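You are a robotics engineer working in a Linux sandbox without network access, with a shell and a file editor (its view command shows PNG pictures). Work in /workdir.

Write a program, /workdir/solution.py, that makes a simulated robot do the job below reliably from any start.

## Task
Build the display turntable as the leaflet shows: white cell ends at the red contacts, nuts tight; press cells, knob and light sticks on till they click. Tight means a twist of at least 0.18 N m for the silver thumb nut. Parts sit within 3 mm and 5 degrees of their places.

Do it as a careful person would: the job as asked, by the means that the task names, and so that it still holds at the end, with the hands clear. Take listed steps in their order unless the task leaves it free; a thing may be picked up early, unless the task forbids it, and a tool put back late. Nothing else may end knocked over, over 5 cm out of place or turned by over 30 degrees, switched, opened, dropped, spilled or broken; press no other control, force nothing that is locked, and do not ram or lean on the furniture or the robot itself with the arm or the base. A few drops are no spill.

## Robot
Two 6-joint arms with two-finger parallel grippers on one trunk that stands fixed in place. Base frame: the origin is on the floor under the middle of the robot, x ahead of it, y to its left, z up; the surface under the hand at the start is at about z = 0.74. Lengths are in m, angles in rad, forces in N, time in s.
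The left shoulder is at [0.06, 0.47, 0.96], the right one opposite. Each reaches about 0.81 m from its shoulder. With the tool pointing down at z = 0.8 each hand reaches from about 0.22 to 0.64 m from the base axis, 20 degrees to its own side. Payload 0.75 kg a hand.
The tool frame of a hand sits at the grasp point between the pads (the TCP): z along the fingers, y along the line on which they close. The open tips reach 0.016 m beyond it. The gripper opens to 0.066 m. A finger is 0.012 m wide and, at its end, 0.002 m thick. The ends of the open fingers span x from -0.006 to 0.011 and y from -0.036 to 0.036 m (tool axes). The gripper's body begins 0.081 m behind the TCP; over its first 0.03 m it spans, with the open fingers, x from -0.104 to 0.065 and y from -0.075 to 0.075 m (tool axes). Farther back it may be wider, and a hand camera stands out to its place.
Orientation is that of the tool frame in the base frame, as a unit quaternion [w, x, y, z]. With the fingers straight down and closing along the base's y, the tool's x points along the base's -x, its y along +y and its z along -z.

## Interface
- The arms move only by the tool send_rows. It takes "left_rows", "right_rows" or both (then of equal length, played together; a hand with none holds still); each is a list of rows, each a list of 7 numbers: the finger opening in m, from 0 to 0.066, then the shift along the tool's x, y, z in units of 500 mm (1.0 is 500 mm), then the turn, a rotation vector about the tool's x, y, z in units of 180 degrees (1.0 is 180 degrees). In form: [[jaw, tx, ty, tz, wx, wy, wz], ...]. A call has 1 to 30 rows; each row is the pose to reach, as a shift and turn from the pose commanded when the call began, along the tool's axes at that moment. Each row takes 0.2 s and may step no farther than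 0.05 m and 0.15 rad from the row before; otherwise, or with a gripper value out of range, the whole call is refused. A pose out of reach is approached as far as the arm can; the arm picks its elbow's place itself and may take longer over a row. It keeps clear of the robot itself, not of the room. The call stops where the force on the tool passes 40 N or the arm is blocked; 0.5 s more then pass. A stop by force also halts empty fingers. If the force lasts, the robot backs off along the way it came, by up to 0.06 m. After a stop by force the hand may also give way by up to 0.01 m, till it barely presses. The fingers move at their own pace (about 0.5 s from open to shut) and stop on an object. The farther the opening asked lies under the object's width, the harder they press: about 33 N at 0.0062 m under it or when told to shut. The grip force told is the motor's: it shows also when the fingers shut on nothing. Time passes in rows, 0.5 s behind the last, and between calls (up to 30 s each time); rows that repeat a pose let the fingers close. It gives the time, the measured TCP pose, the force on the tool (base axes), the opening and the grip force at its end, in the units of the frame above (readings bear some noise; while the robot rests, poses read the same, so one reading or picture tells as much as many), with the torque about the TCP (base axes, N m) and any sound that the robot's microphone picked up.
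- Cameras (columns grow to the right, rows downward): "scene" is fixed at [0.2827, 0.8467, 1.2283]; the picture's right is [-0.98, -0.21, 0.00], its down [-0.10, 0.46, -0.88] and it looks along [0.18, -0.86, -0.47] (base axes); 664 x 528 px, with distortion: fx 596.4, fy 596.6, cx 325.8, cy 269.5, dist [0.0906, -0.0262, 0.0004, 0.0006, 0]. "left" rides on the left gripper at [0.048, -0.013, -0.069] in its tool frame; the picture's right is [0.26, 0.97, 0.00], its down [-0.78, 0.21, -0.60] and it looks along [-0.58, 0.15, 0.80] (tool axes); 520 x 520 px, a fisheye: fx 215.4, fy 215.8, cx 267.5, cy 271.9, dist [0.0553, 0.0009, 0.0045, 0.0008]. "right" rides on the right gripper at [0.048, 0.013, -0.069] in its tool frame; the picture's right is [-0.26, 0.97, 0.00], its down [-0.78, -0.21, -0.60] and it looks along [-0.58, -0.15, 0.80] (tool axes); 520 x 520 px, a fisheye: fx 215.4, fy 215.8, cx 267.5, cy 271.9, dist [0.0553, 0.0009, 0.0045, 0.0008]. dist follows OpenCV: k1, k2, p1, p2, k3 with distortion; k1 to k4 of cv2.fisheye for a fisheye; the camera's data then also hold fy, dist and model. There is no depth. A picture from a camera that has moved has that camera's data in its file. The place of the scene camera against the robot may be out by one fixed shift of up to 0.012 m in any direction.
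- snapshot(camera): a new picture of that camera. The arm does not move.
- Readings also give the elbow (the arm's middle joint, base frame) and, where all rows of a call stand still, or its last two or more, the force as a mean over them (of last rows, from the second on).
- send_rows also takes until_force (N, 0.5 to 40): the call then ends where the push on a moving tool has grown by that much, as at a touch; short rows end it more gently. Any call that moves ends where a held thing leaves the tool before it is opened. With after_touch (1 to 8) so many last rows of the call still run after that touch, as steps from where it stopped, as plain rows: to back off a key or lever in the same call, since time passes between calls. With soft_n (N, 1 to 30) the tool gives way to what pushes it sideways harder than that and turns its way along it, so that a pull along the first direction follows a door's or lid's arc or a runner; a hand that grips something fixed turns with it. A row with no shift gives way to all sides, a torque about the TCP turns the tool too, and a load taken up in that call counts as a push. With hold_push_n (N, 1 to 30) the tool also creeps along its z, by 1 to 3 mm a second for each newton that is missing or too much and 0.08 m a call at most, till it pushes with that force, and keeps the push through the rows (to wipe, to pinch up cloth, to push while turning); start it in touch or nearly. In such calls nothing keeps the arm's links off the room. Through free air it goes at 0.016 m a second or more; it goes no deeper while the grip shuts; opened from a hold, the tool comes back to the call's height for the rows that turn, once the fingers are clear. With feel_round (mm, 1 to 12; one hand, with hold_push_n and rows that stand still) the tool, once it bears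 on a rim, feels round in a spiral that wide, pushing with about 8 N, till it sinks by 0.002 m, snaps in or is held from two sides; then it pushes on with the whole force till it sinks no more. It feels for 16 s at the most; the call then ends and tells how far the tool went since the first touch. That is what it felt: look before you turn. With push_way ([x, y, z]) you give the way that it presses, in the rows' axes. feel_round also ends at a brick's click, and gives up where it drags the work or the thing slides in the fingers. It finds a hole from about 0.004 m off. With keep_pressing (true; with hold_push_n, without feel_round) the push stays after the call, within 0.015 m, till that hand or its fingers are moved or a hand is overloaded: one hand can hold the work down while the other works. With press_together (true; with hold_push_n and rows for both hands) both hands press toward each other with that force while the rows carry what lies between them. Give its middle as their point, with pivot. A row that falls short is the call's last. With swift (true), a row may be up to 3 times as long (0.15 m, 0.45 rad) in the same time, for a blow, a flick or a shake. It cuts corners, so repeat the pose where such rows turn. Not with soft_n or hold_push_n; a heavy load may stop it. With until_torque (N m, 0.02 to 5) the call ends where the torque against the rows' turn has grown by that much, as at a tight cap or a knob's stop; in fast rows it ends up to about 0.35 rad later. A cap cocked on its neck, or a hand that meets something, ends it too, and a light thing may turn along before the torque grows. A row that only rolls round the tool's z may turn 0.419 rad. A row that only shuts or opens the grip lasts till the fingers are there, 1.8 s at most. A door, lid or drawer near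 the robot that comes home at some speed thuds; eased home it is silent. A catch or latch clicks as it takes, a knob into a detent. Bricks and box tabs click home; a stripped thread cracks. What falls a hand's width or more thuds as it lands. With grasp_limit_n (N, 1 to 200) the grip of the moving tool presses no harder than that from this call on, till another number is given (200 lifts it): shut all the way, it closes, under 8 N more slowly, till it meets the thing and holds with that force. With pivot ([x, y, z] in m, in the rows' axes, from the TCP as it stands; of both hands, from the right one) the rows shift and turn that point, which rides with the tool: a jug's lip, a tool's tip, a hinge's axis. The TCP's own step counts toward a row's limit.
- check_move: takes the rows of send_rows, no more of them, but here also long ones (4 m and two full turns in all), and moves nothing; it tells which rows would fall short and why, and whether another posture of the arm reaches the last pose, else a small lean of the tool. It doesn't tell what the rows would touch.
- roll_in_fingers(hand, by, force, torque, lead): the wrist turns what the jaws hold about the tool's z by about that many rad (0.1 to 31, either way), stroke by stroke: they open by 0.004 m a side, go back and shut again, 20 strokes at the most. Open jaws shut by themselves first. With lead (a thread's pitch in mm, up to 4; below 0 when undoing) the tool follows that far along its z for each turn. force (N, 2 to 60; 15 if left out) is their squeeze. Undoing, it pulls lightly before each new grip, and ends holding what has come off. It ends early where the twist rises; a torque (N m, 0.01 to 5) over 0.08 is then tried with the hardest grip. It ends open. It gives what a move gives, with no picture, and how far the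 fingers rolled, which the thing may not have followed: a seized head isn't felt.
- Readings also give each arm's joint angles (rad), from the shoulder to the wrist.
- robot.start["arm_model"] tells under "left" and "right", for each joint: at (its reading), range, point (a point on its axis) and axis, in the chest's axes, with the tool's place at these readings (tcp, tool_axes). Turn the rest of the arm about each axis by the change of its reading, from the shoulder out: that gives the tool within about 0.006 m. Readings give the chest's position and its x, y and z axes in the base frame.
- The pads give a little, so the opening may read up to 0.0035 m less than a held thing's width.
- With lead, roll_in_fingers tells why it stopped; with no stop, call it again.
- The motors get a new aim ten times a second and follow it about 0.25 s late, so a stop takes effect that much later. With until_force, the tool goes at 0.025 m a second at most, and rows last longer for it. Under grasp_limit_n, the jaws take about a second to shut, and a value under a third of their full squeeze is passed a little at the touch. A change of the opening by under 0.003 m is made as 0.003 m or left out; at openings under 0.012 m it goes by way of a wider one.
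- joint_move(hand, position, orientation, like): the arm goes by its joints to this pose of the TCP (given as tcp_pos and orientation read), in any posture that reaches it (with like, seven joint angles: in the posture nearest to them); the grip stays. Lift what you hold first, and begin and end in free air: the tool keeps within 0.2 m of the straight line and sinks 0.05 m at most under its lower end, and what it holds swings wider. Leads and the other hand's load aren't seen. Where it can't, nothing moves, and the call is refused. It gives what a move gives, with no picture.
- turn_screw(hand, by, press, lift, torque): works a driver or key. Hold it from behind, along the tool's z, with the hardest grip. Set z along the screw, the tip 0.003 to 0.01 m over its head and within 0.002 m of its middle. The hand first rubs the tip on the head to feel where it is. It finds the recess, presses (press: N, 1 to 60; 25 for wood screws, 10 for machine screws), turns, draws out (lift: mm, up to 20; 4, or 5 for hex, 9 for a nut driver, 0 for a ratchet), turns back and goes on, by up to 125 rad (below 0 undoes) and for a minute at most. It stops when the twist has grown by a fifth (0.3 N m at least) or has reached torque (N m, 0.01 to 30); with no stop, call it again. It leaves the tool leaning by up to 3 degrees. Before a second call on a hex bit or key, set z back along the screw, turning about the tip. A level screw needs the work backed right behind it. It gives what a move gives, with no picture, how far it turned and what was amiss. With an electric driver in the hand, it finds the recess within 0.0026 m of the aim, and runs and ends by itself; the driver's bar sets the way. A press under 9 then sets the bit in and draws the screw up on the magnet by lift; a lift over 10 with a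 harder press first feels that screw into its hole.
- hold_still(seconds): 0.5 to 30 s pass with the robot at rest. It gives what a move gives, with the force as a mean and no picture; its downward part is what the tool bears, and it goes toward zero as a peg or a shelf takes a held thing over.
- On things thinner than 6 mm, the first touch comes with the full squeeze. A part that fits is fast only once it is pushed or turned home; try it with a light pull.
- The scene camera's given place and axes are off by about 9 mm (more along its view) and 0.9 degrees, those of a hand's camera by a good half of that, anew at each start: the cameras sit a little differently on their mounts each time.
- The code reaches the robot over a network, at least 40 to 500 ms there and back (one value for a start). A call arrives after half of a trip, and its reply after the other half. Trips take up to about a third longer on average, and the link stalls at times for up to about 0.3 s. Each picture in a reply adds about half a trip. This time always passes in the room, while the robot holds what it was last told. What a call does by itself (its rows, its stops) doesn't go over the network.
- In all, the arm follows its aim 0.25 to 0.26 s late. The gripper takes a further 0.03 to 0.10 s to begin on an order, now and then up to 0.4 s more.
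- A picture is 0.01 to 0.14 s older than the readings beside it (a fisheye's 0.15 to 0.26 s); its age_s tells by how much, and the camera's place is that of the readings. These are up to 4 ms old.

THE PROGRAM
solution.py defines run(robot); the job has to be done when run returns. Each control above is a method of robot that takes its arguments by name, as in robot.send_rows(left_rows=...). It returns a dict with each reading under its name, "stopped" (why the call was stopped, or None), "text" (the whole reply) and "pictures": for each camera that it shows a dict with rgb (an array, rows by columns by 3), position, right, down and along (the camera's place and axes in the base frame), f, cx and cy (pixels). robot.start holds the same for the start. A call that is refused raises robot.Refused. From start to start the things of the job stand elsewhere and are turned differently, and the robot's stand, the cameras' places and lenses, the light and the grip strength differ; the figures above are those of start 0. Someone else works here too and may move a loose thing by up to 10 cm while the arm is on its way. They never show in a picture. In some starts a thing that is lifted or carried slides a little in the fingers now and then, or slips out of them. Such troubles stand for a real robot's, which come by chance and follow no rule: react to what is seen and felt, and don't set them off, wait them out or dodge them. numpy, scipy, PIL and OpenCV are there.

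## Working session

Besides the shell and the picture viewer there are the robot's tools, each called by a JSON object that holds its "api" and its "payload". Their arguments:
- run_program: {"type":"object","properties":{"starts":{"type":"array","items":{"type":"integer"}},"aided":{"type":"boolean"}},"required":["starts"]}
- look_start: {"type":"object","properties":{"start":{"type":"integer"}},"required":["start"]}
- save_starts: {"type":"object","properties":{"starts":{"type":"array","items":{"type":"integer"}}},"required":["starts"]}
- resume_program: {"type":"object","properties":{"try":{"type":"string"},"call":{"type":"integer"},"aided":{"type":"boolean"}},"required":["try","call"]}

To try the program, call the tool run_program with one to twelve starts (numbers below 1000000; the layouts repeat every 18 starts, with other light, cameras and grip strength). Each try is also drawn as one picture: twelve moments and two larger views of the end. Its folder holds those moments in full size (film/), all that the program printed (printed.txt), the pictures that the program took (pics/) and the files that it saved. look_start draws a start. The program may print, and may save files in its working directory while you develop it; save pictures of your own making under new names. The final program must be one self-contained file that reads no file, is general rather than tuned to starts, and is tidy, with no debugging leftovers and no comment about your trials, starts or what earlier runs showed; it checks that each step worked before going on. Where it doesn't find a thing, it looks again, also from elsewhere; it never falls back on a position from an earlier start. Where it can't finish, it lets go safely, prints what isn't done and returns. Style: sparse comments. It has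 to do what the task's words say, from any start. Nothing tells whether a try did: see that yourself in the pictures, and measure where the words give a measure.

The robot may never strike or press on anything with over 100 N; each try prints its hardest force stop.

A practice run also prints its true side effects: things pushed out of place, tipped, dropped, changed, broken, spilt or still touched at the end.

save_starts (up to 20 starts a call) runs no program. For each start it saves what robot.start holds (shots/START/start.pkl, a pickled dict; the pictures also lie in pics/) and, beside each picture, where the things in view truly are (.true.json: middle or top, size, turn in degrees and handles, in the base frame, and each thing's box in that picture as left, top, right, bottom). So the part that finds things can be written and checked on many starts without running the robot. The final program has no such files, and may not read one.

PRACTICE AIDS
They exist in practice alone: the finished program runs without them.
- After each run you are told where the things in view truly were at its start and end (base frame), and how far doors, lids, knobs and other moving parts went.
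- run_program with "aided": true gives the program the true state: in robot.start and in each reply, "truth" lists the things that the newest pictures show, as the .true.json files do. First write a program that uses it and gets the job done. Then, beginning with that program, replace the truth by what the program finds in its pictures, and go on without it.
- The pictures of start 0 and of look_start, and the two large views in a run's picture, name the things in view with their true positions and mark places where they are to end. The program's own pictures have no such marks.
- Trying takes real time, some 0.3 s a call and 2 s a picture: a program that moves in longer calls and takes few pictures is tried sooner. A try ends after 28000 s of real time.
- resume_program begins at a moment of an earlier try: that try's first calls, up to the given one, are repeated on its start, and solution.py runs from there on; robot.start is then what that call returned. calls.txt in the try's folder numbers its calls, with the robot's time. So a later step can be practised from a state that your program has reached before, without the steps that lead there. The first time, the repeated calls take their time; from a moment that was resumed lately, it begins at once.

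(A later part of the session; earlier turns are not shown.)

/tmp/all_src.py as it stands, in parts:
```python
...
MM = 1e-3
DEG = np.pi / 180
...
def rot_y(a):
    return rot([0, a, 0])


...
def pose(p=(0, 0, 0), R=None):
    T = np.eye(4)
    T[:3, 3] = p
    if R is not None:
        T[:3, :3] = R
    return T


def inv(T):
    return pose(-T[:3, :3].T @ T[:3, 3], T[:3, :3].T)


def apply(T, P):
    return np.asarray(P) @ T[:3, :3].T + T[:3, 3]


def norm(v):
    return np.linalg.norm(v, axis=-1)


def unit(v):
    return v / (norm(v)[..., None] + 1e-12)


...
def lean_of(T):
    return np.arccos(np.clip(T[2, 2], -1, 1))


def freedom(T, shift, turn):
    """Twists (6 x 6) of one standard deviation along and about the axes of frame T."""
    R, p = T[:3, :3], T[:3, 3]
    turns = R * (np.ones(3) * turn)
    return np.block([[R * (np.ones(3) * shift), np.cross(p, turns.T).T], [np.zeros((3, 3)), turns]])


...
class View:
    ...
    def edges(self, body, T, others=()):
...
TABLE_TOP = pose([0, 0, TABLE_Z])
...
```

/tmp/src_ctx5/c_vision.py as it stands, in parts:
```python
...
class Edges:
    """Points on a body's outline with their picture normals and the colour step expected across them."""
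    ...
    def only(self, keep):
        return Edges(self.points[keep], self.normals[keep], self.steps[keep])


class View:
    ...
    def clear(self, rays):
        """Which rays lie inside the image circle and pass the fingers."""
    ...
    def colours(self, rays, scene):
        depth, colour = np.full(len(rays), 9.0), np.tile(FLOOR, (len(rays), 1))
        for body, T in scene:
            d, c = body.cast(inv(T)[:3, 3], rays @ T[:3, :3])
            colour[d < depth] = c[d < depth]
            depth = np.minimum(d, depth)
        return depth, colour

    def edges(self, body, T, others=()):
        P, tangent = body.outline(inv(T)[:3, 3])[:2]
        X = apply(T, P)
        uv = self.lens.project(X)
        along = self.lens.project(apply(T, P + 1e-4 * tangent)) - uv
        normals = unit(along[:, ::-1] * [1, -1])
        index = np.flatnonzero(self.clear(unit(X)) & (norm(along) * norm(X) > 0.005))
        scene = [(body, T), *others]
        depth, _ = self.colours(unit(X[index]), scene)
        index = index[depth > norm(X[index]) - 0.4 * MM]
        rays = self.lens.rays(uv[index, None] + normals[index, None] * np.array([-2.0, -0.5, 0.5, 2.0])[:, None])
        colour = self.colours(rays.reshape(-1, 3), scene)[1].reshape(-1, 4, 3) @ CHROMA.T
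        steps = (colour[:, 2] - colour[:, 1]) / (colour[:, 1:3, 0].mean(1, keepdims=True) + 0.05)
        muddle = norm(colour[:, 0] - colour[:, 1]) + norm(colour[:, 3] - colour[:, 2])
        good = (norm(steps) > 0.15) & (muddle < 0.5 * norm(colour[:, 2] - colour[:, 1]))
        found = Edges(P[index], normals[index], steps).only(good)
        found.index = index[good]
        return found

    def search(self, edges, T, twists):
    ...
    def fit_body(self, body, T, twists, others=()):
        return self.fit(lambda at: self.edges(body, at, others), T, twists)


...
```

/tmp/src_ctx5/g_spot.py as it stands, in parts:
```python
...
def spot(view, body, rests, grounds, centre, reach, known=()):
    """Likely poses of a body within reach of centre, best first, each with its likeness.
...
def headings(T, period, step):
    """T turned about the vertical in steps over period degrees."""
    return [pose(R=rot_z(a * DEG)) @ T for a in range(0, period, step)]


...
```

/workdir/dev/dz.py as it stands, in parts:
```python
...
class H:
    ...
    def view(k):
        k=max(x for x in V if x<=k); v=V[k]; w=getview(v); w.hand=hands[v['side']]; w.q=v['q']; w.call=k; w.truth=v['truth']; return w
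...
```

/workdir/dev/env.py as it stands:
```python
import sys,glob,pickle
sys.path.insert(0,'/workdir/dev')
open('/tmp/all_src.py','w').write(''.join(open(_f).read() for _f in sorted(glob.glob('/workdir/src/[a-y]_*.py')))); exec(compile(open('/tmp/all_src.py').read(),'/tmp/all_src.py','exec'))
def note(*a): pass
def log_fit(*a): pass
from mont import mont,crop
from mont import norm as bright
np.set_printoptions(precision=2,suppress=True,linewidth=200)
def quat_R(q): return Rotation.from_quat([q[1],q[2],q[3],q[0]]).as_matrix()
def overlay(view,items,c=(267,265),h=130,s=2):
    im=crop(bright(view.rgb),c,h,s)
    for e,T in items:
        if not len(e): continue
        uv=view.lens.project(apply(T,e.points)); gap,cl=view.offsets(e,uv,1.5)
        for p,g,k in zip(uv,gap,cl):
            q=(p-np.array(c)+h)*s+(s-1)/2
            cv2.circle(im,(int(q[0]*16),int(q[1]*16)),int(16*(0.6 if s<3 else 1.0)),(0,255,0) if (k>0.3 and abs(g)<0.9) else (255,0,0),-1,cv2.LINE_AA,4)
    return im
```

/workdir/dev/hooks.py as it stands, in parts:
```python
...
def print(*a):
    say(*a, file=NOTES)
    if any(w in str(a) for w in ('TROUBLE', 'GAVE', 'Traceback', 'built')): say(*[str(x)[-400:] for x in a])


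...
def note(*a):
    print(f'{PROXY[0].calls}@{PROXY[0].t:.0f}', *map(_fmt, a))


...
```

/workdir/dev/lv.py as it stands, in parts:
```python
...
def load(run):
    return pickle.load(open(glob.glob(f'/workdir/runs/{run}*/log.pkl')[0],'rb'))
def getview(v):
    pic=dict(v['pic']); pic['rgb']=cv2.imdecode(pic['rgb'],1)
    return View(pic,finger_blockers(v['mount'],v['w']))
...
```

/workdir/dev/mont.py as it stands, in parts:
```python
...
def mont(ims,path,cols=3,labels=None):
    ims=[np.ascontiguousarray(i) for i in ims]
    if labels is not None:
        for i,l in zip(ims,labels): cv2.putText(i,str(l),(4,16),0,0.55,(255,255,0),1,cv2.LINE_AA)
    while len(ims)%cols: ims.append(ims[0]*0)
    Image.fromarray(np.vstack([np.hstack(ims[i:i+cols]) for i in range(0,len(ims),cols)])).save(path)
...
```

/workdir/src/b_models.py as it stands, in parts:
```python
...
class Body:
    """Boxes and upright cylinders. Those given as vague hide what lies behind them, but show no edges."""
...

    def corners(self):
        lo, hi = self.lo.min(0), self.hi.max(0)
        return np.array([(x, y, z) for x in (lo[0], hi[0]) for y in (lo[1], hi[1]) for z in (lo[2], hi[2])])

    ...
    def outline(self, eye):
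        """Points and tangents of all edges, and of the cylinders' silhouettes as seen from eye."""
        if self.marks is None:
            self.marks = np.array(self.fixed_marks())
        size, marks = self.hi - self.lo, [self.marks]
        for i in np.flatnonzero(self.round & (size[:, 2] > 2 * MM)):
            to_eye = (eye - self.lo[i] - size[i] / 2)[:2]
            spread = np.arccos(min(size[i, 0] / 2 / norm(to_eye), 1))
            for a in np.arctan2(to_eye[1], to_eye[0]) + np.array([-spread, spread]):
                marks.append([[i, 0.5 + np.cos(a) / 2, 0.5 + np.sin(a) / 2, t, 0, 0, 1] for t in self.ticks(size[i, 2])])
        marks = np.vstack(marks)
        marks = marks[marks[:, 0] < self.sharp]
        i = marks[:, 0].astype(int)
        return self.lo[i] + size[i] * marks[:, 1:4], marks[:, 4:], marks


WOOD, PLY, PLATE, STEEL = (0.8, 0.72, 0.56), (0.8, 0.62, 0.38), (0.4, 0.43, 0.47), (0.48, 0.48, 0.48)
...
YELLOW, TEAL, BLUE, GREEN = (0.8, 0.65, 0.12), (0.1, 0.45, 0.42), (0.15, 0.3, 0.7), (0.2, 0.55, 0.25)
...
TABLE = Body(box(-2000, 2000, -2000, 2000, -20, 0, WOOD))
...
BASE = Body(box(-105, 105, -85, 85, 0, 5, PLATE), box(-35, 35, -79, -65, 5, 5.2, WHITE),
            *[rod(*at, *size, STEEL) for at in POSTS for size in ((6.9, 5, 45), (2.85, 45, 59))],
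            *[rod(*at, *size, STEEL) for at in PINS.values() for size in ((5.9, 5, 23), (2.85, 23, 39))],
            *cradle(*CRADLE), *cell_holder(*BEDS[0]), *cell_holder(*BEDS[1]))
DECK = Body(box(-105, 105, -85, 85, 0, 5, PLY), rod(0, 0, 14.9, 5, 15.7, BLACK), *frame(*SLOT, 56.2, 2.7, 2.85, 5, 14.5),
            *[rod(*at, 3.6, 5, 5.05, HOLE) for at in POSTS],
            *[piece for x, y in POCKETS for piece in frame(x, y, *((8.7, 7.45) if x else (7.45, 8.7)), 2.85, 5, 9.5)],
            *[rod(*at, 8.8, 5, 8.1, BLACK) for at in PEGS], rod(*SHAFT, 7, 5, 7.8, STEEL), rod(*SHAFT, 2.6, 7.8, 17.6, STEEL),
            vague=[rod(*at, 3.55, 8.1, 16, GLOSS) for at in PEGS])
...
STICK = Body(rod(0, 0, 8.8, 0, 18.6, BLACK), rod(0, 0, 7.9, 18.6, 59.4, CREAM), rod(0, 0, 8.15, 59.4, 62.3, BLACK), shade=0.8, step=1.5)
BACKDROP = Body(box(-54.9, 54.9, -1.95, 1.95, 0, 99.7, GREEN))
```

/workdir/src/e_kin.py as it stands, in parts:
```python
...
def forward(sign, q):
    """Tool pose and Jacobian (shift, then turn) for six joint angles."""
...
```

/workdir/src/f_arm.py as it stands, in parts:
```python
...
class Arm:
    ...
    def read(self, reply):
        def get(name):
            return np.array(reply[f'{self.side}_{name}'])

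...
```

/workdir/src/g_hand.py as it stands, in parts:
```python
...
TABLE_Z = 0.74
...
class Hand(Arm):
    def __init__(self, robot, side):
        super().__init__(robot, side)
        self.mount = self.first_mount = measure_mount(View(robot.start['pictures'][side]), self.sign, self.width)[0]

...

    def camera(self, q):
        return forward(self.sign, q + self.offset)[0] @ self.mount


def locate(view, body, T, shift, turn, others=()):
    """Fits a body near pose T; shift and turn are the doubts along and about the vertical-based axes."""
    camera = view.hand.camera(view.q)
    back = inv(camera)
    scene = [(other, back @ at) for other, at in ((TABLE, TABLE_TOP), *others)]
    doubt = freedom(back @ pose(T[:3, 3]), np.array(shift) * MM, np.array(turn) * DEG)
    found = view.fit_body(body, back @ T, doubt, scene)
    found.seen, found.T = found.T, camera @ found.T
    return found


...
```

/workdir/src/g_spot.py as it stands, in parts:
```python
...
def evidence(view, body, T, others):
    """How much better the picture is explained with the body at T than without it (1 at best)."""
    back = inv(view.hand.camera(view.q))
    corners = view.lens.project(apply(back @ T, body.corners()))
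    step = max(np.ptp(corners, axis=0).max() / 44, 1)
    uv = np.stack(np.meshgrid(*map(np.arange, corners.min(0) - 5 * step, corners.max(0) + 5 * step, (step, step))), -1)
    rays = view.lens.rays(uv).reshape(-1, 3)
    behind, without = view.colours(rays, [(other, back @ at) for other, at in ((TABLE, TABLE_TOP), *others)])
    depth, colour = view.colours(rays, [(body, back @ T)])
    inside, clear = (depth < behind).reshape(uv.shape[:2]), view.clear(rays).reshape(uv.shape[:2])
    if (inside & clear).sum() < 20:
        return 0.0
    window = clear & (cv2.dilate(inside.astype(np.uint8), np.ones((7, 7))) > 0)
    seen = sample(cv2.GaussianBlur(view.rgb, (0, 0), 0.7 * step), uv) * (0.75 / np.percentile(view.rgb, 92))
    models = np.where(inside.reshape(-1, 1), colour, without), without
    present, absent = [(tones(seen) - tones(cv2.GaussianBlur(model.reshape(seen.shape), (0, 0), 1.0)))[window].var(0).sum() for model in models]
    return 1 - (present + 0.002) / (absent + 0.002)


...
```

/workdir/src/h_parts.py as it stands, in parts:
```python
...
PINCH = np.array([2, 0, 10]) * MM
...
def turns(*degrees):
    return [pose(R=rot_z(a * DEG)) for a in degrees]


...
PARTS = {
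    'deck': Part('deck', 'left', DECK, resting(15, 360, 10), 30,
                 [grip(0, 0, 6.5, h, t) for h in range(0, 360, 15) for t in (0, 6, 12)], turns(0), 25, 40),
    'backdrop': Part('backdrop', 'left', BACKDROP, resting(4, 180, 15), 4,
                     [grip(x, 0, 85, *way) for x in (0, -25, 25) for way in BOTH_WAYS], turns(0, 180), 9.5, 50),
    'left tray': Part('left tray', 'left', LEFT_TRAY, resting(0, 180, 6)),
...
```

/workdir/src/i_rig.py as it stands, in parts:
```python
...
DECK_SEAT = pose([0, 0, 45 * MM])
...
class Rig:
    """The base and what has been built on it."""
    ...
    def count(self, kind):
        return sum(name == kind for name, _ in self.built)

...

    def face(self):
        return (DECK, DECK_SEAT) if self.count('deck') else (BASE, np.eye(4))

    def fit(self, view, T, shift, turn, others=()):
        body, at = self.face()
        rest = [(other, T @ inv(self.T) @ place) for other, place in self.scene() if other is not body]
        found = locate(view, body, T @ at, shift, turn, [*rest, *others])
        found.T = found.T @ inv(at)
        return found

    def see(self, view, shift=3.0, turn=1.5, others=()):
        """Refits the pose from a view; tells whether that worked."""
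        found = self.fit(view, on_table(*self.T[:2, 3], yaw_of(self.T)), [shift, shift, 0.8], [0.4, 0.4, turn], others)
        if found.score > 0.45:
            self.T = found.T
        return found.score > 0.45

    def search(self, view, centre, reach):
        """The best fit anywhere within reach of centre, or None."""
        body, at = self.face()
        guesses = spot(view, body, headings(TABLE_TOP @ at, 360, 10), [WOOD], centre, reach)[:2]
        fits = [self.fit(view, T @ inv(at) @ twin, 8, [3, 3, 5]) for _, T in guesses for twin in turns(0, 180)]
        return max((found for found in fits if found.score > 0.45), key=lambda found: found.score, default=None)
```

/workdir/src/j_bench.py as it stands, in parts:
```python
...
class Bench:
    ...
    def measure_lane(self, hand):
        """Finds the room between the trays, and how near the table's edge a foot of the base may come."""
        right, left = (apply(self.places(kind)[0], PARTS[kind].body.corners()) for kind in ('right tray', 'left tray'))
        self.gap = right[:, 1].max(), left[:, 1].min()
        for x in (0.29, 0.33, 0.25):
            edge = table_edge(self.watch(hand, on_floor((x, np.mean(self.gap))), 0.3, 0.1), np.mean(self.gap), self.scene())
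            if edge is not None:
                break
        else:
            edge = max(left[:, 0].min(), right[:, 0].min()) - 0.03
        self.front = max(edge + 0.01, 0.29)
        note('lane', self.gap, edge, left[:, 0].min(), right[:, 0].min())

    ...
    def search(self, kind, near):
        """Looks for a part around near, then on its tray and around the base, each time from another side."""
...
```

```bash
cd /workdir; awk '/done 16/{f=1} f' runs/043_start5/notes.txt | cut -c1-130 | head -8; awk '/done 16/{f=1} f' runs/043_start6/notes.txt | cut -c1-130 | head -5;  awk '/done 15/{f=1} f' runs/043_start1/notes.txt | cut -c1-130 | head -5; awk '/done 18/{f=1} f' runs/043_start9/notes.txt | cut -c1-130 | head -5; awk '/done 18/{f=1} f' runs/043_start13/notes.txt | cut -c1-130 | head -30
```

```text
== 854 t=1277 done 16
858@1287 pick light stick 0.785 117 [-0.1 2.0 0.0] lean 12 left
861@1291   gripped [-0.2 0.2 -3.0] 14.6
865@1299   in hand 0.853 59 [0.2 0.1 -0.2] [-0.2 -0.9 0.0]
865@1299 TROUBLE the base has moved
880@1327 pick light stick 0.0949 115 [-0.7 11.8 -0.0] lean 10.1 left
917@1391 TROUBLE the light stick is nowhere to be seen
929@1411 pick light stick 0.833 112 [1.1 0.3 -0.7] lean 28 left
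== 873 t=1334 done 16
877@1344 pick light stick 0.842 90 [-0.1 0.8 -1.8] lean 0.0298 left
879@1347   gripped [-1.2 0.3 -2.4] 14.5
883@1355   in hand 0.862 56 [-0.5 -0.2 2.3] [-0.1 -0.3 0.0]
883@1355 TROUBLE the base has moved
== 1214 t=2070 done 15
1217@2077 pick platter 0.709 142 [-2.8 -0.6 1.7] lean 18.3 right
1219@2080   gripped [-0.6 -0.6 -0.8] 42.5
1223@2088   in hand 0.45 108 [1.0 0.4 0.5] [-0.3 -0.9 0.1]
1223@2088   in hand 0.45 108 [1.0 0.4 0.5] [-0.3 -0.9 0.1]
== 888 t=1448 done 18
891@1455 pick backdrop 0.752 71 [-3.8 -0.3 0.1] lean 0.0343 left
895@1461   gripped [-0.2 -0.1 -0.7] 2.8
899@1468   in hand 0.67 40 [1.4 -0.4 -0.7] [0.4 0.9 0.4]
899@1468 TROUBLE the base has moved
== 906 t=1402 done 18
909@1407 pick backdrop 0.879 49 [-1.8 -3.4 0.3] lean 0.0665 left
913@1413   gripped [-1.3 0.7 -0.2] 3
917@1421   in hand 0.562 34 [0.9 0.2 -0.4] [0.1 0.5 -0.0]
917@1421   base 0.798 181 [-0.6 -0.2 0.8]
921@1425   peck [0.1 0.9 13.0] [1.3 1.2 8.5] 1
922@1426     rub [1.2 1.2 7.3]
923@1427     rub [1.9 -0.1 6.7]
927@1432     sink [0.6 -0.7 4.3] 13.3
931@1436     sink [-0.3 -0.3 3.4] 12
934@1438   in hand 0.281 44 [1.7 -0.5 0.2] [0.2 1.0 0.7]
934@1438   in hand 0.291 50 [4.3 -2.0 1.1] [1.2 3.0 0.4]
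934@1438   base 0.753 156 [0.5 -0.1 -0.7]
938@1443   peck [-1.4 0.1 14.1] [-0.7 0.9 6.9] 2.3
939@1444     rub [0.5 2.2 4.4]
943@1449     sink [1.1 1.4 4.2] 14.4
946@1451   in hand 0.554 40 [3.1 -1.2 0.3] [0.7 1.7 0.8]
946@1451   base 0.72 138 [0.3 0.4 -0.4]
949@1455   peck [-1.4 -0.3 12.4] [-1.4 -0.6 7.5] 4.1
950@1456     rub [-1.4 -0.0 5.4]
954@1460     sink [-0.7 -0.8 4.9] 13.4
957@1463   in hand 0.344 46 [3.0 -0.2 0.3] [0.1 0.2 0.4]
957@1463   in hand 0.674 37 [3.0 0.2 0.6] [-0.1 0.2 0.3]
957@1463   base 0.618 168 [-0.4 -0.1 0.1]
961@1468   peck [-0.4 3.0 12.2] [0.7 1.1 7.9] 5.8
962@1469     rub [0.6 2.1 6.9]
963@1470     rub [2.3 1.7 6.8]
964@1471     rub [1.6 1.8 6.7]
965@1472     rub [1.2 1.9 6.7]
966@1473     rub [1.0 2.2 6.7]
```

```bash
cd /workdir/dev && python - <<'E'
from lv import *
ims=[];labs=[]
for run,k in (('043_start5',865),('043_start6',883),('043_start1',1223),('043_start9',899)):
    LOG,V=load(run); v=V[k]; view=getview(v); back=inv(v['cam'])
    ls=[l for l in LOG if l['call']==k and l['name']=='DECK']
    print(run,[(round(l['score'],2),l['count'],((l['T']-l['prior'])[:3,3]*1e3).round(1)) for l in ls])
    l=ls[0]; oth=[(TABLE,back@TABLE_TOP)]+[(globals()[n],back@at) for n,at in l['others'] if n!='?']
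    ims.append(overlay(view,[(view.edges(DECK,l['seen'],oth),l['seen'])],(267,215),190,1.6)); labs.append(run)
mont(ims,'m1.png',2,labs)
E
```

```text
043_start5 [(np.float64(0.38), 78, array([ 1.5, -0.5, -0.4])), (np.float64(0.2), 48, array([ 8.3, -9.4,  0. ]))]
043_start6 [(np.float64(0.29), 68, array([ 2.5, -2.3,  0.4])), (np.float64(0.31), 68, array([ 3.3, -2.9, -0.2]))]
043_start1 [(np.float64(0.23), 137, array([ 3.9, -5.2, -1.6])), (np.float64(0.23), 139, array([ 4. , -5.3, -1.7]))]
043_start9 [(np.float64(0.44), 144, array([-0. , -0.3,  0.1])), (np.float64(0.44), 145, array([-0.1, -0.3,  0.1]))]
```

View /workdir/dev/m1.png

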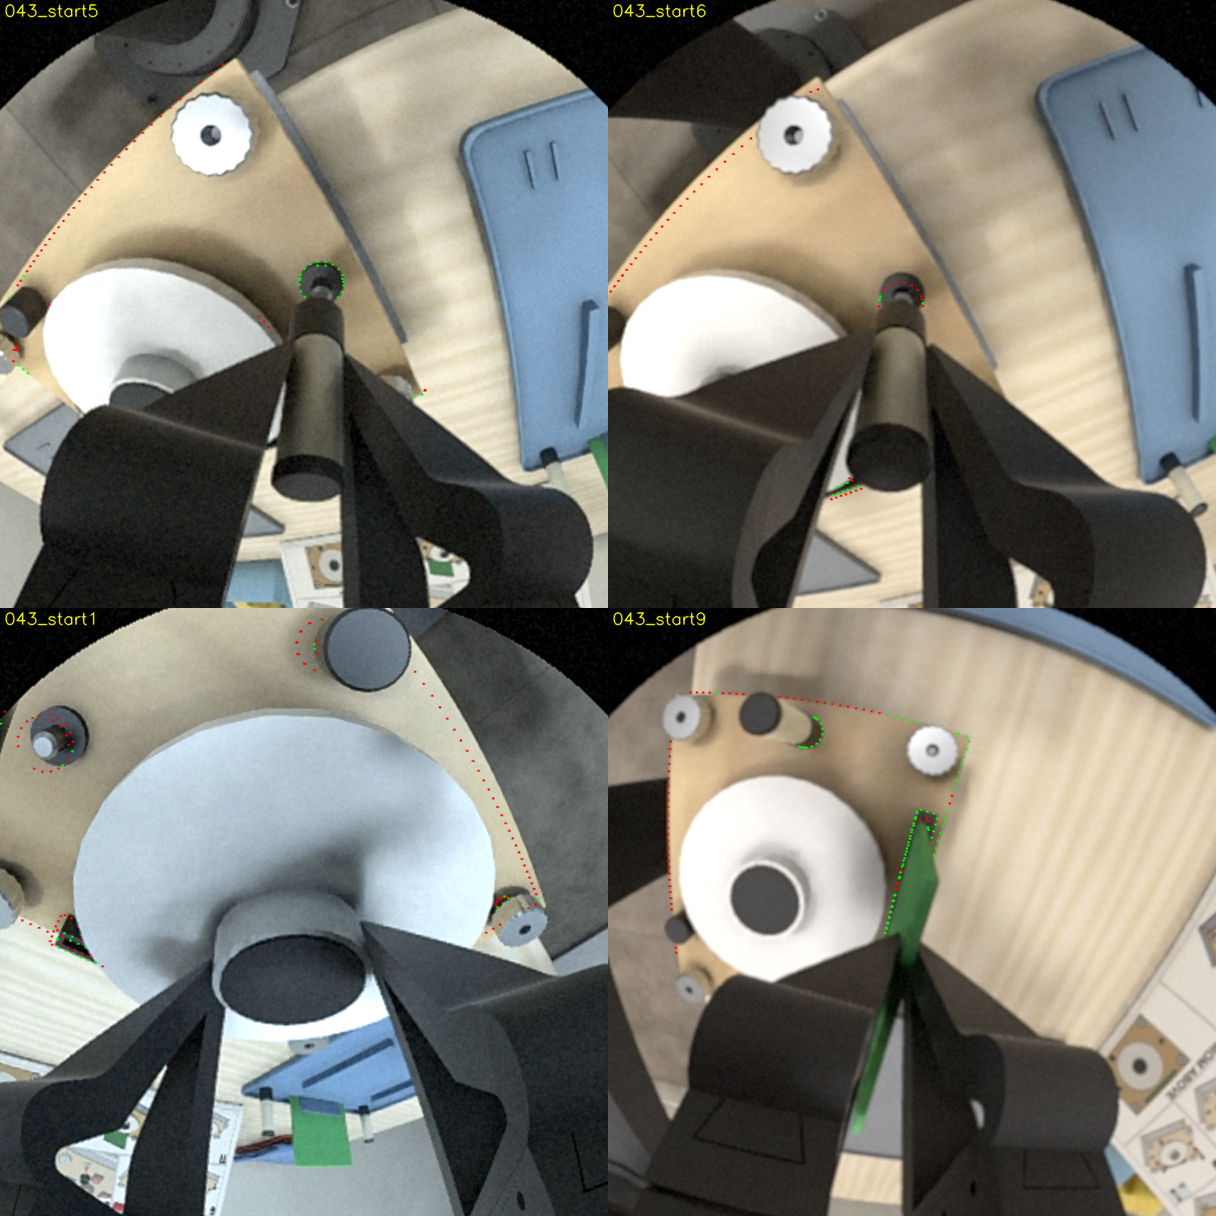

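```bash
cd /workdir && awk '/done 10/{f=1} /done 14/{f=0} f' runs/043_start1/notes.txt | grep -v -E " rub |  base |gripped|in hand 0.[6-9]" | cut -c1-130 | head -60; awk '/done 18/{f=1} f' runs/043_start13/notes.txt | cut -c1-130 | tail -12
```

```text
== 752 t=1253 done 10
756@1264 pick wheel 0.976 41 [-2.3 -2.3 -0.6] lean 2 left
   #760 send_rows: stopped in row 21 (left hand): the held thing left the tool; the commanded pose is now the measured one
760@1275 TROUBLE stopped in row 21 (left hand): the held thing left the tool; the commanded pose is now the measured one
771@1293 pick wheel 0.977 43 [-2.4 -2.3 -0.4] lean 2 left
778@1306   in hand 0.565 23 [0.4 -0.2 0.3] [0.2 0.0 -0.1]
782@1312   peck [1.5 -2.0 13.1] [2.5 -2.2 12.6] 16.1
793@1323   in hand 0.565 23 [-0.4 -0.2 0.4] [0.2 -0.2 -0.2]
797@1329   peck [0.8 -0.4 12.9] [2.6 0.1 12.4] 15.8
810@1344   peck [0.0 -1.5 12.5] [0.7 -2.8 11.9] 18
818@1352   in hand 0.318 28 [2.1 -0.5 1.1] [0.4 0.3 -0.3]
818@1352   in hand 0.565 23 [0.3 -0.2 -0.6] [0.4 0.7 -0.4]
822@1358   peck [0.2 0.5 13.4] [2.6 11.0 4.7] 4.4
838@1377   peck [1.6 5.2 10.1] [3.2 6.2 9.3] 10.9
843@1384     sink [10.5 5.9 3.8] 12
847@1388     sink [10.4 6.1 4.0] 11.3
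848@1395   wiggle [12.2 6.8 3.8]
852@1400     sink [10.2 6.7 3.9] 9.3
854@1410   wiggle [11.7 8.2 4.0]
858@1415     sink [11.1 7.3 4.1] 12.2
860@1428   wiggle [11.8 8.9 4.0]
864@1433     sink [10.6 7.5 3.8] 13.6
867@1450   wiggle [15.1 14.0 -0.3]
== 868 t=1451 entered
874@1457   check 0.92 25 [-0.3 -0.1 -0.6] [0.3 0.0 -0.0]
== 874 t=1457 done 11
877@1465 pick wheel 0.98 54 [-2.2 -1.6 -0.2] lean 2 left
885@1479   peck [-1.6 -0.2 9.1] [0.3 -0.2 0.8] 1.1
== 886 t=1480 entered
892@1486   check 0.706 34 [0.8 0.3 -0.3] [0.0 0.2 0.0]
== 892 t=1486 done 12
895@1492 pick wheel 0.976 41 [-2.0 -0.7 -0.1] lean 2 left
902@1505   in hand 0.556 18 [-0.3 -0.0 0.2] [0.1 -0.1 -0.2]
904@1508   peck [-1.0 0.4 7.4] [0.1 -0.8 1.0] 3
== 905 t=1509 entered
911@1515   check 1 29 [-0.6 -0.6 -0.1] [0.6 0.3 0.0]
== 911 t=1515 done 13
948@1582 TROUBLE the wheel is nowhere to be seen
994@1665 found wheel 0.39@451,106
994@1665 no hold wheel [450.6 105.8 797.0]
1032@1735 TROUBLE the wheel is nowhere to be seen
1078@1819 found wheel 0.49@442,10
1082@1830 pick wheel 0.557 23 [0.2 7.1 0.1] lean 26 left
1118@1893 found wheel 0.70@442,7 0.15@453,137
1118@1893 no hold wheel [442.4 7.3 797.0]
1157@1973 found wheel 0.06@441,5
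1161@1984 pick wheel 0.423 26 [1.5 1.7 0.1] lean 26 left
1173@2002 found wheel 1.01@419,67
1176@2011 pick wheel 0.747 19 [-2.8 -2.1 -0.0] lean 2 left
1185@2028   peck [-1.1 -0.8 8.7] [-0.8 -0.4 -0.8] 1.6
== 1186 t=2029 entered
1192@2035   check 0.967 30 [-0.2 0.8 -0.1] [-0.2 -0.0 -0.0]
970@1476     rub [0.1 2.1 6.7]
971@1477     rub [-0.1 2.2 6.6]
974@1479   in hand 0.522 33 [-2.2 0.6 -0.3] [-0.2 -1.1 -0.8]
974@1479   base 0.617 184 [-0.1 0.1 0.2]
978@1484   peck [-0.1 -1.4 12.5] [0.0 0.5 5.5] 1.2
982@1488     sink [0.4 -0.2 3.7] 11.2
986@1493     sink [-0.3 -0.4 2.8] 13.6
== 987 t=1494 entered
993@1499   check 0.706 87 [1.0 -0.6 -0.3] [0.3 1.7 -0.7]
== 993 t=1499 done 19
The turntable is built.
built 20 backdrop [6, 6]
```

```bash
cd /workdir/dev && grep -h -B3 -A7 "TROUBLE" ../runs/043_start4/notes.txt ../runs/043_start13/notes.txt | grep -v "send_rows" | cut -c1-110; python - <<'E'
from lv import *
LOG,V=load('043_start1')
ks=[k for k in sorted(V) if 760<k<950]; print(ks)
for k in ks:
    if k in (768,778,874,914,917,920,923) or 912<k<925: print(k,[(t['centre'],t['tilt']) for t in V[k]['truth'] if 'wheel' in t['name'] and t['centre'][1]<.2])
ims=[];labs=[]
for k in [ks[0],778]+[k for k in ks if 912<k<935][:4]:
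    ims.append(overlay(getview(V[k]),[],(267,235),130,1.6)); labs.append(str(k))
mont(ims,'m1.png',3,labs)
E
```

```text
61@145 stance [0.381 -0.0739] -179 0 2.04
68@161 handle left [0.1 -0.6 -0.4] 5.5 20
72@167 TROUBLE stopped in row 5 (left hand): the arm was blocked; the commanded pose is now the measured one
   #76 joint_move: stops so far: 1
   #79 hold_still: stops so far: 1
--
156@297   gripped [-0.6 -1.7 -0.7] 49
158@301 TROUBLE stopped in row 5 (right hand): the held thing left the tool; the commanded pose is now the mea
   #162 joint_move: stops so far: 1
   #165 hold_still: stops so far: 1
--
134@243 pick cell 0.902 102 [-1.1 1.1 -2.9] lean 2 right
137@248   gripped [-0.7 -0.6 -1.3] 49.2
139@250 TROUBLE stopped in row 1 (right hand): the held thing left the tool; the commanded pose is now the mea
147@260 stance [0.387 -0.0892] -173 0.00479 0.00532
150@264 found cell 0.86@321,-283
153@269 pick cell 0.918 102 [0.3 1.0 -3.1] lean 2 right
157@275   gripped [0.1 0.2 -0.2] 49.2
161@283   in hand 0.828 66 [0.0 0.5 1.0] [-0.4 -0.3 -0.4]
161@283   base 0.799 477 [-0.6 0.0 -0.3]
165@288   peck [-3.5 -0.2 18.6] [0.4 0.0 14.5] -0.3
[768, 771, 778, 793, 806, 818, 834, 874, 877, 883, 892, 895, 902, 911, 914, 917, 920, 923, 926, 929, 932, 935, 938, 941, 944, 948]
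768 [([0.372, 0.012, 0.798], 90)]
778 [([0.372, 0.012, 0.798], 90), ([0.37, 0.011, 0.817], 90)]
874 [([0.37, 0.012, 0.798], 90), ([0.389, 0.026, 0.798], 90)]
914 [([0.37, 0.012, 0.798], 90), ([0.389, 0.026, 0.798], 90), ([0.38, 0.099, 0.798], 90), ([0.42, 0.052, 0.798], 90)]
917 [([0.37, 0.012, 0.798], 90), ([0.389, 0.026, 0.798], 90), ([0.38, 0.099, 0.798], 90), ([0.42, 0.052, 0.798], 90)]
920 [([0.37, 0.012, 0.798], 90), ([0.389, 0.026, 0.798], 90), ([0.38, 0.099, 0.798], 90), ([0.42, 0.052, 0.798], 90)]
923 [([0.37, 0.012, 0.798], 90), ([0.389, 0.026, 0.798], 90), ([0.38, 0.099, 0.798], 90), ([0.42, 0.052, 0.798], 90)]
```

View /workdir/dev/m1.png

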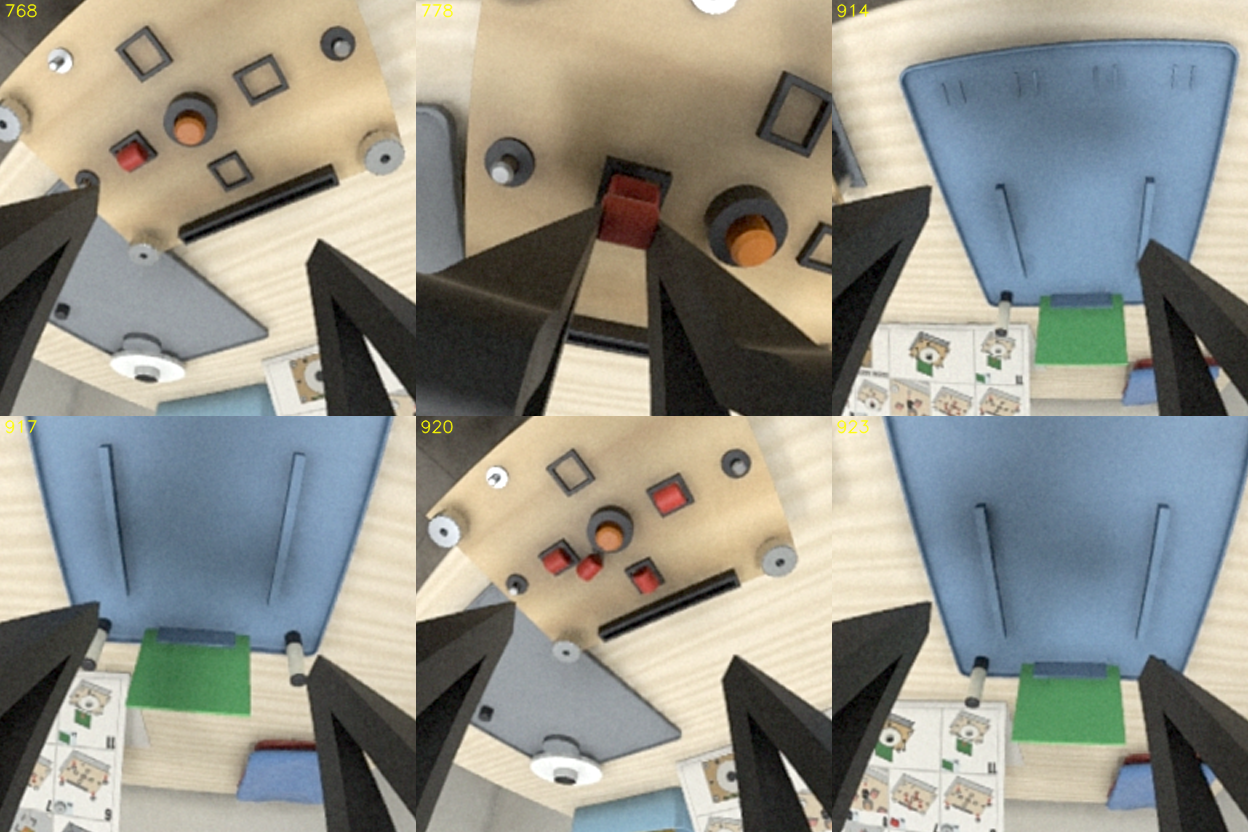

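```bash
cd /workdir/dev; python - <<'E'
from lv import *
LOG,V=load('043_start13')
ims=[];labs=[]
for k in (909,917,934,957,974,993):
    v=V[k]; view=getview(v); back=inv(v['cam'])
    l=[l for l in LOG if l['call']==k and l['name']=='BACKDROP']
    l=max(l,key=lambda l:l['score']) if k==993 else l[-1]
    oth=[(TABLE,back@TABLE_TOP)]+[(globals()[n],back@at) for n,at in l['others'] if n!='?']
    t=[t for t in v['truth'] if 'backdrop' in t['name']][0]
    tool=v['cam']@inv(v['mount'])
    print(k,'fit',apply(l['T'],[0,0,.04985])*1e3,round(lean_of(l['T'])/DEG,1),'truth',t['centre'],t['tilt'],'origin in tool',(v['mount']@l['seen'])[:3,3]*1e3)
    ims.append(overlay(view,[(view.edges(BACKDROP,l['seen'],oth),l['seen'])],(290,205),90,2.4)); labs.append(f"{k} {l['score']:.2f}")
mont(ims,'m1.png',3,labs)
E
```

```text
909 fit [574.37 213.25 790.17] 0.1 truth [0.573, 0.214, 0.794] 0 origin in tool [-27.04  -6.59 140.08]
917 fit [282.86 -35.35 863.35] 0.4 truth [0.282, -0.036, 0.868] 0 origin in tool [-23.19   0.17 101.31]
934 fit [285.21 -30.67 860.06] 3.1 truth [0.285, -0.028, 0.863] 7 origin in tool [-18.93  -1.84 102.39]
957 fit [286.37 -28.17 861.47] 0.2 truth [0.286, -0.027, 0.864] 7 origin in tool [-17.1   -0.81 102.27]
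974 fit [285.49 -31.03 862.82] 1.2 truth [0.284, -0.032, 0.868] 1 origin in tool [-19.29  -0.17 101.96]
993 fit [286.23 -36.42 839.53] 1.7 truth [0.284, -0.034, 0.847] 6 origin in tool [-18.31   0.86 129.72]
```

View /workdir/dev/m1.png

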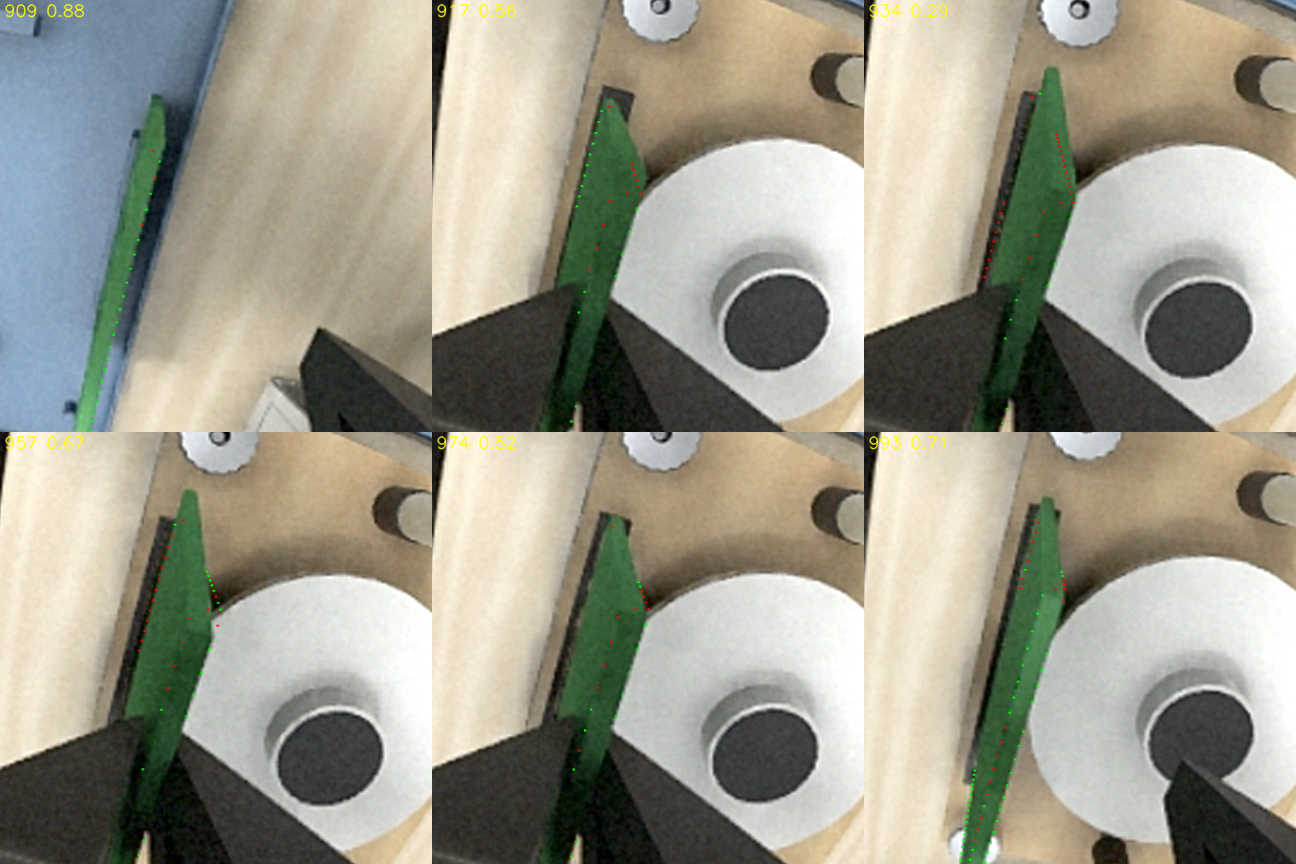

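```bash
cd /workdir && cp -r src /workdir/dev/src_043 && cat > dev/ed.py <<'E'
def sub(f,a,b,n=1):
    s=open('/workdir/src/'+f).read()
    assert s.count(a)>=1,(f,a)
    assert n==0 or s.count(a)==n,(f,a,s.count(a))
    open('/workdir/src/'+f,'w').write(s.replace(a,b))
def cut(f,a,b,new):
    s=open('/workdir/src/'+f).read()
    i=s.index(a); j=s.index(b,i) if b else len(s)
    open('/workdir/src/'+f,'w').write(s[:i]+new+s[j:])
E
cd dev && python - <<'E'
from ed import *
sub('c_vision.py',"""        index = np.flatnonzero(self.clear(unit(X)) & (norm(along) * norm(X) > 0.005))
""","""        thinning = 0.0012 + 0.004 * (0.618 * np.arange(len(X)) % 1)
        index = np.flatnonzero(self.clear(unit(X)) & (norm(along) * norm(X) > thinning))
""")
sub('c_vision.py',"""        found = Edges(P[index], normals[index], steps).only(good)
        found.index = index[good]
        return found
""","""        return Edges(P[index], normals[index], steps).only(good)
""")
sub('c_vision.py',"P, tangent = body.outline(inv(T)[:3, 3])[:2]","P, tangent = body.outline(inv(T)[:3, 3])")
sub('b_models.py',"marks[:, 1:4], marks[:, 4:], marks","marks[:, 1:4], marks[:, 4:]")
sub('b_models.py',"""    def corners(self):""","""    def pieces(self, shift):
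        \"\"\"Its sharp and its vague pieces, shifted.\"\"\"
        return np.split(np.c_[(self.lo + shift) / MM, (self.hi + shift) / MM, self.round, self.colour], [self.sharp])

    def corners(self):""")
sub('b_models.py',"0, 99.7, GREEN))","0, 99.7, GREEN), shade=1, step=2)")
sub('g_hand.py',"""        self.mount = self.first_mount =""","""        self.setting = [(TABLE, TABLE_TOP)]
        self.mount = self.first_mount =""")
sub('g_hand.py',"""    def camera(self, q):
        return forward(self.sign, q + self.offset)[0] @ self.mount
""","""    def camera(self, q):
        return forward(self.sign, q + self.offset)[0] @ self.mount


def staged(view, others):
    \"\"\"The table and these bodies in the frame of a view's camera.\"\"\"
    back = inv(view.hand.camera(view.q))
    return [(body, back @ T) for body, T in (*view.hand.setting, *others)]
""")
sub('g_hand.py',"""    scene = [(other, back @ at) for other, at in ((TABLE, TABLE_TOP), *others)]
""","")
sub('g_hand.py',"view.fit_body(body, back @ T, doubt, scene)","view.fit_body(body, back @ T, doubt, staged(view, others))")
sub('g_spot.py',"view.colours(rays, [(other, back @ at) for other, at in ((TABLE, TABLE_TOP), *others)])","view.colours(rays, staged(view, others))")
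cut('i_rig.py',"    def face(self):","    def see(self",'''    def face(self):
        """The body by which the rig is recognised, and the things that only stand behind or before it."""
        if not self.count('deck'):
            return BASE, [(PARTS[name].body, at) for name, at in self.built]
        firm = ('deck', 'nut', 'knob')
        sharp, vague = zip(*(PARTS[name].body.pieces(at[:3, 3]) for name, at in self.built if name in firm))
        rest = [(PARTS[name].body, at) for name, at in self.built if name not in firm]
        return Body(*np.vstack(sharp), vague=np.vstack(vague)), [(BASE, np.eye(4)), *rest]

    def fit(self, view, T, shift, turn, others=()):
        body, rest = self.face()
        return locate(view, body, T, shift, turn, [*((other, T @ at) for other, at in rest), *others])

''')
cut('i_rig.py',"        body, at = self.face()\n        guesses","        return max((found",'''        body, at = (DECK, DECK_SEAT) if self.count('deck') else (BASE, np.eye(4))
        guesses = spot(view, body, headings(TABLE_TOP @ at, 360, 10), [WOOD], centre, reach)[:2]
        fits = [self.fit(view, T @ inv(at) @ twin, 8, [3, 3, 5]) for _, T in guesses for twin in turns(0, 180)]
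''')
sub('j_bench.py',"""        note('lane',""","""        trays = [(PARTS[kind].body, T) for kind, T in self.loose if not PARTS[kind].grips]
        for hand in self.hands.values():
            hand.setting = [(TABLE, pose([edge - TABLE.lo[0, 0], 0, TABLE_Z])), *trays]
        note('lane',""")
E
cat > ev.py <<'E'
"""helpers: rebuild the job state at a logged view"""
from lv import *
import re,os
class H:
    def __init__(s,v,setting): s.c,s.mount,s.setting,s.width=v['cam'],v['mount'],setting,v['w']
    def camera(s,q): return s.c
def unf(o):
    if isinstance(o,tuple) and len(o)>1 and isinstance(o[0],str) and o[0]=='@':
        return {k:unf(v) for k,v in o[4].items()} if o[1]=='obj' else o
    return o
class Run:
    def __init__(s,run):
        s.dir=glob.glob(f'/workdir/runs/{run}')[0]; s.LOG,s.V=load(run)
        s.st={int(re.findall(r'\d+',f)[-1]):f for f in glob.glob(s.dir+'/state_*.pkl')}
        s.edge=float(re.search(r'lane \(.*?\) (\S+)',open(s.dir+'/notes.txt').read())[1])
    def state(s,k): return unf(pickle.load(open(s.st[max([x for x in s.st if x<=k] or [min(s.st)])],'rb')))
    def view(s,k):
        st=s.state(k); v=s.V[k]; view=getview(v); view.q=0; view.call=k
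        view.hand=H(v,[(TABLE,pose([s.edge+2,0,TABLE_Z]))]+[(PARTS[n].body,T) for n,T in st['loose'] if 'tray' in n])
        rig=Rig(); rig.T=st['rig']['T']; rig.built=st['rig']['built']
        return view,rig
    def truth(s,k,name): return [t for t in s.V[k]['truth'] if name in t['name']]
def bodies(l): return [(globals()[n],at) for n,at in l if n!='?']
E
cat > a_tmp.py <<'E'
from ev import *
import time
for run in sys.argv[1:]:
    R=Run(run); out=[]; done=set(); t0=time.time()
    for l in R.LOG:
        if l['name']=='DECK' and l.get('shift')==[3.0,3.0,0.8] and l['call'] not in done:
            k=l['call']; done.add(k); view,rig=R.view(k)
            if len(rig.built)<7 or (len(rig.built)<15 and k%4): continue
            load=bodies(l['others'])[len(rig.built):]
            T0=l['prior']@inv(DECK_SEAT)
            f=rig.fit(view,T0,l['shift'],l['turn'],load)
            tr=np.array(R.truth(k,'deck')[0]['centre']) if R.truth(k,'plywood') else np.zeros(3)
            out.append(f"{len(rig.built)}:{l['score']:.2f}>{f.score:.2f}/{f.count}[{(f.T[0,3]-tr[0])*1e3:.0f},{(f.T[1,3]-tr[1])*1e3:.0f}]")
    print(run,round((time.time()-t0)/len(out),2),' '.join(out[:22]))
E
python a_tmp.py 043_start5 043_start6 043_start1 043_start9 043_start13
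```

```text
043_start5 0.21 7:0.82>0.89/202[6,1] 8:0.88>0.90/294[6,3] 9:0.83>0.80/246[6,1] 10:0.86>0.77/482[6,2] 10:0.93>0.93/214[5,2] 14:0.77>0.81/507[6,2] 15:0.76>0.79/597[7,1] 15:0.78>0.68/243[6,2] 16:0.49>0.73/180[6,2] 17:0.57>0.68/296[6,2] 17:0.38>0.79/192[6,1] 17:0.32>0.63/292[6,2] 17:0.22>0.66/272[6,2] 17:0.32>0.72/262[6,1] 17:0.27>0.68/268[6,2] 17:0.38>0.69/269[6,2] 17:0.33>0.69/268[6,1]
043_start6 0.18 8:0.87>0.86/206[-2,2] 9:0.73>0.76/615[-3,1] 9:0.81>0.81/391[-1,0] 13:0.79>0.85/397[-2,1] 14:0.72>0.78/406[-2,0] 15:0.70>0.72/606[-2,0] 15:0.78>0.87/204[-2,0] 16:0.44>0.75/146[-3,0] 17:0.45>0.66/276[-2,1] 17:0.29>0.80/153[-2,1] 17:0.29>0.81/175[-2,1] 17:0.51>0.82/197[-2,1] 17:0.40>0.78/172[-2,1] 17:0.27>0.79/151[-2,1] 17:0.28>0.80/146[-2,1] 17:0.37>0.78/158[-2,1] 17:0.36>0.78/155[-2,1] 17:0.19>0.76/158[-2,0]
043_start1 0.22 8:0.89>0.90/257[-3,8] 9:0.87>0.87/383[-2,7] 11:0.76>0.79/349[-3,8] 13:0.79>0.82/630[-3,7] 15:0.75>0.78/601[-2,7] 15:0.77>0.77/267[-3,9] 16:0.23>0.73/243[-3,8] 16:0.22>0.71/233[-3,9] 16:0.27>0.73/218[-3,9] 16:0.23>0.69/223[-3,9] 16:0.24>0.71/220[-3,9] 16:0.15>0.73/232[-3,9] 16:0.20>0.71/216[-3,9] 16:0.37>0.74/235[-3,9]
043_start9 0.15 7:0.74>0.81/248[-5,-0] 8:0.72>0.80/473[-5,0] 12:0.83>0.82/466[-5,-1] 13:0.77>0.76/429[-5,-0] 14:0.72>0.67/434[-5,-0] 15:0.72>0.67/603[-5,0] 15:0.71>0.72/286[-5,-1] 16:0.67>0.69/229[-5,-0] 17:0.69>0.63/338[-5,-1] 17:0.65>0.74/185[-5,-0] 18:0.59>0.71/261[-6,-0] 19:0.44>0.81/209[-5,-1]
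043_start13 0.16 9:0.75>0.76/395[1,3] 15:0.77>0.78/465[1,3] 15:0.85>0.83/262[2,3] 16:0.74>0.75/325[2,4] 17:0.76>0.78/447[2,3] 17:0.81>0.80/181[1,3] 18:0.75>0.70/334[2,4] 18:0.72>0.67/318[2,4] 19:0.80>0.79/253[2,4] 19:0.75>0.73/267[2,3] 19:0.72>0.68/257[2,3] 19:0.62>0.70/273[2,3] 19:0.62>0.70/304[1,3]
```

```bash
cd /workdir/dev; cat > a_tmp.py <<'E'
from ev import *
def inhand(view,body,seen,scene,pivots,shift,turn):
    m=view.hand.mount; P=inv(m)@pose(PINCH)
    doubt=freedom(P,np.array(shift)*MM,np.array(turn)*DEG)
    return [view.fit_body(body,P@pose(R=rot_y(a*DEG))@inv(P)@seen,doubt,scene) for a in pivots]
for run in sys.argv[1:]:
    R=Run(run); done=set(); prev=None
    for l in R.LOG:
        k=l['call']
        if l['name']=='BACKDROP' and 'prior' not in l and k not in done:
            done.add(k); view,rig=R.view(k); scene=staged(view,bodies(l['others']))
            fs=inhand(view,BACKDROP,l['seen'] if prev is None else prev,scene,(0,-4,4,-8,8),(3,.4,3),(1,2.5,1))
            f=max(fs,key=lambda f:f.score); prev=l['seen']
            T=view.hand.c@f.T; t=R.truth(k,'backdrop')[0]; d=np.array(R.truth(k,'plywood')[0]['centre'])-rig.T[:3,3]; d[2]=0
            print(run,k,' '.join(f'{g.score:.2f}/{g.count}' for g in fs),'err',((apply(T,[0,0,.04985])+d-t['centre'])*1e3).round(1),'tilt',round(lean_of(T)/DEG,1),t['tilt'])
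E
python a_tmp.py 043_start13 043_start9 043_start4 042_start4 042_start3
```

```text
043_start13 917 0.85/47 0.85/46 0.82/47 0.86/46 0.81/49 err [-1.2 -1.1 -4.2] tilt 0.6 0
043_start13 934 0.63/72 0.65/71 0.63/71 0.56/70 0.63/72 err [-0.6 -0.7 -3.5] tilt 5.9 7
043_start13 946 0.73/60 0.73/61 0.73/60 0.73/64 0.93/56 err [-0.9 -0.1 -4.2] tilt 7.5 7
043_start13 957 0.58/76 0.50/73 0.60/78 0.51/74 0.60/78 err [-1.4 -0.  -4.8] tilt 7.2 7
043_start13 974 0.78/54 0.75/47 0.81/43 0.72/55 0.81/45 err [-0.8 -0.1 -5.9] tilt 1.6 1
043_start9 899 0.84/47 0.86/47 0.85/46 0.88/47 0.53/64 err [ 0.8 -0.9 -2.9] tilt 0.5 1
043_start4 897 0.89/54 0.86/53 0.91/54 0.85/54 0.93/54 err [-0.1 -2.5 -2.9] tilt 4.2 4
042_start4 951 0.78/84 0.78/73 0.79/79 0.80/78 0.75/74 err [-0.7 -1.3 -7.8] tilt 3.7 0
042_start3 912 0.83/87 0.83/78 0.83/89 0.88/88 0.85/95 err [-0.9  0.5 -3.3] tilt 4.7 0
```

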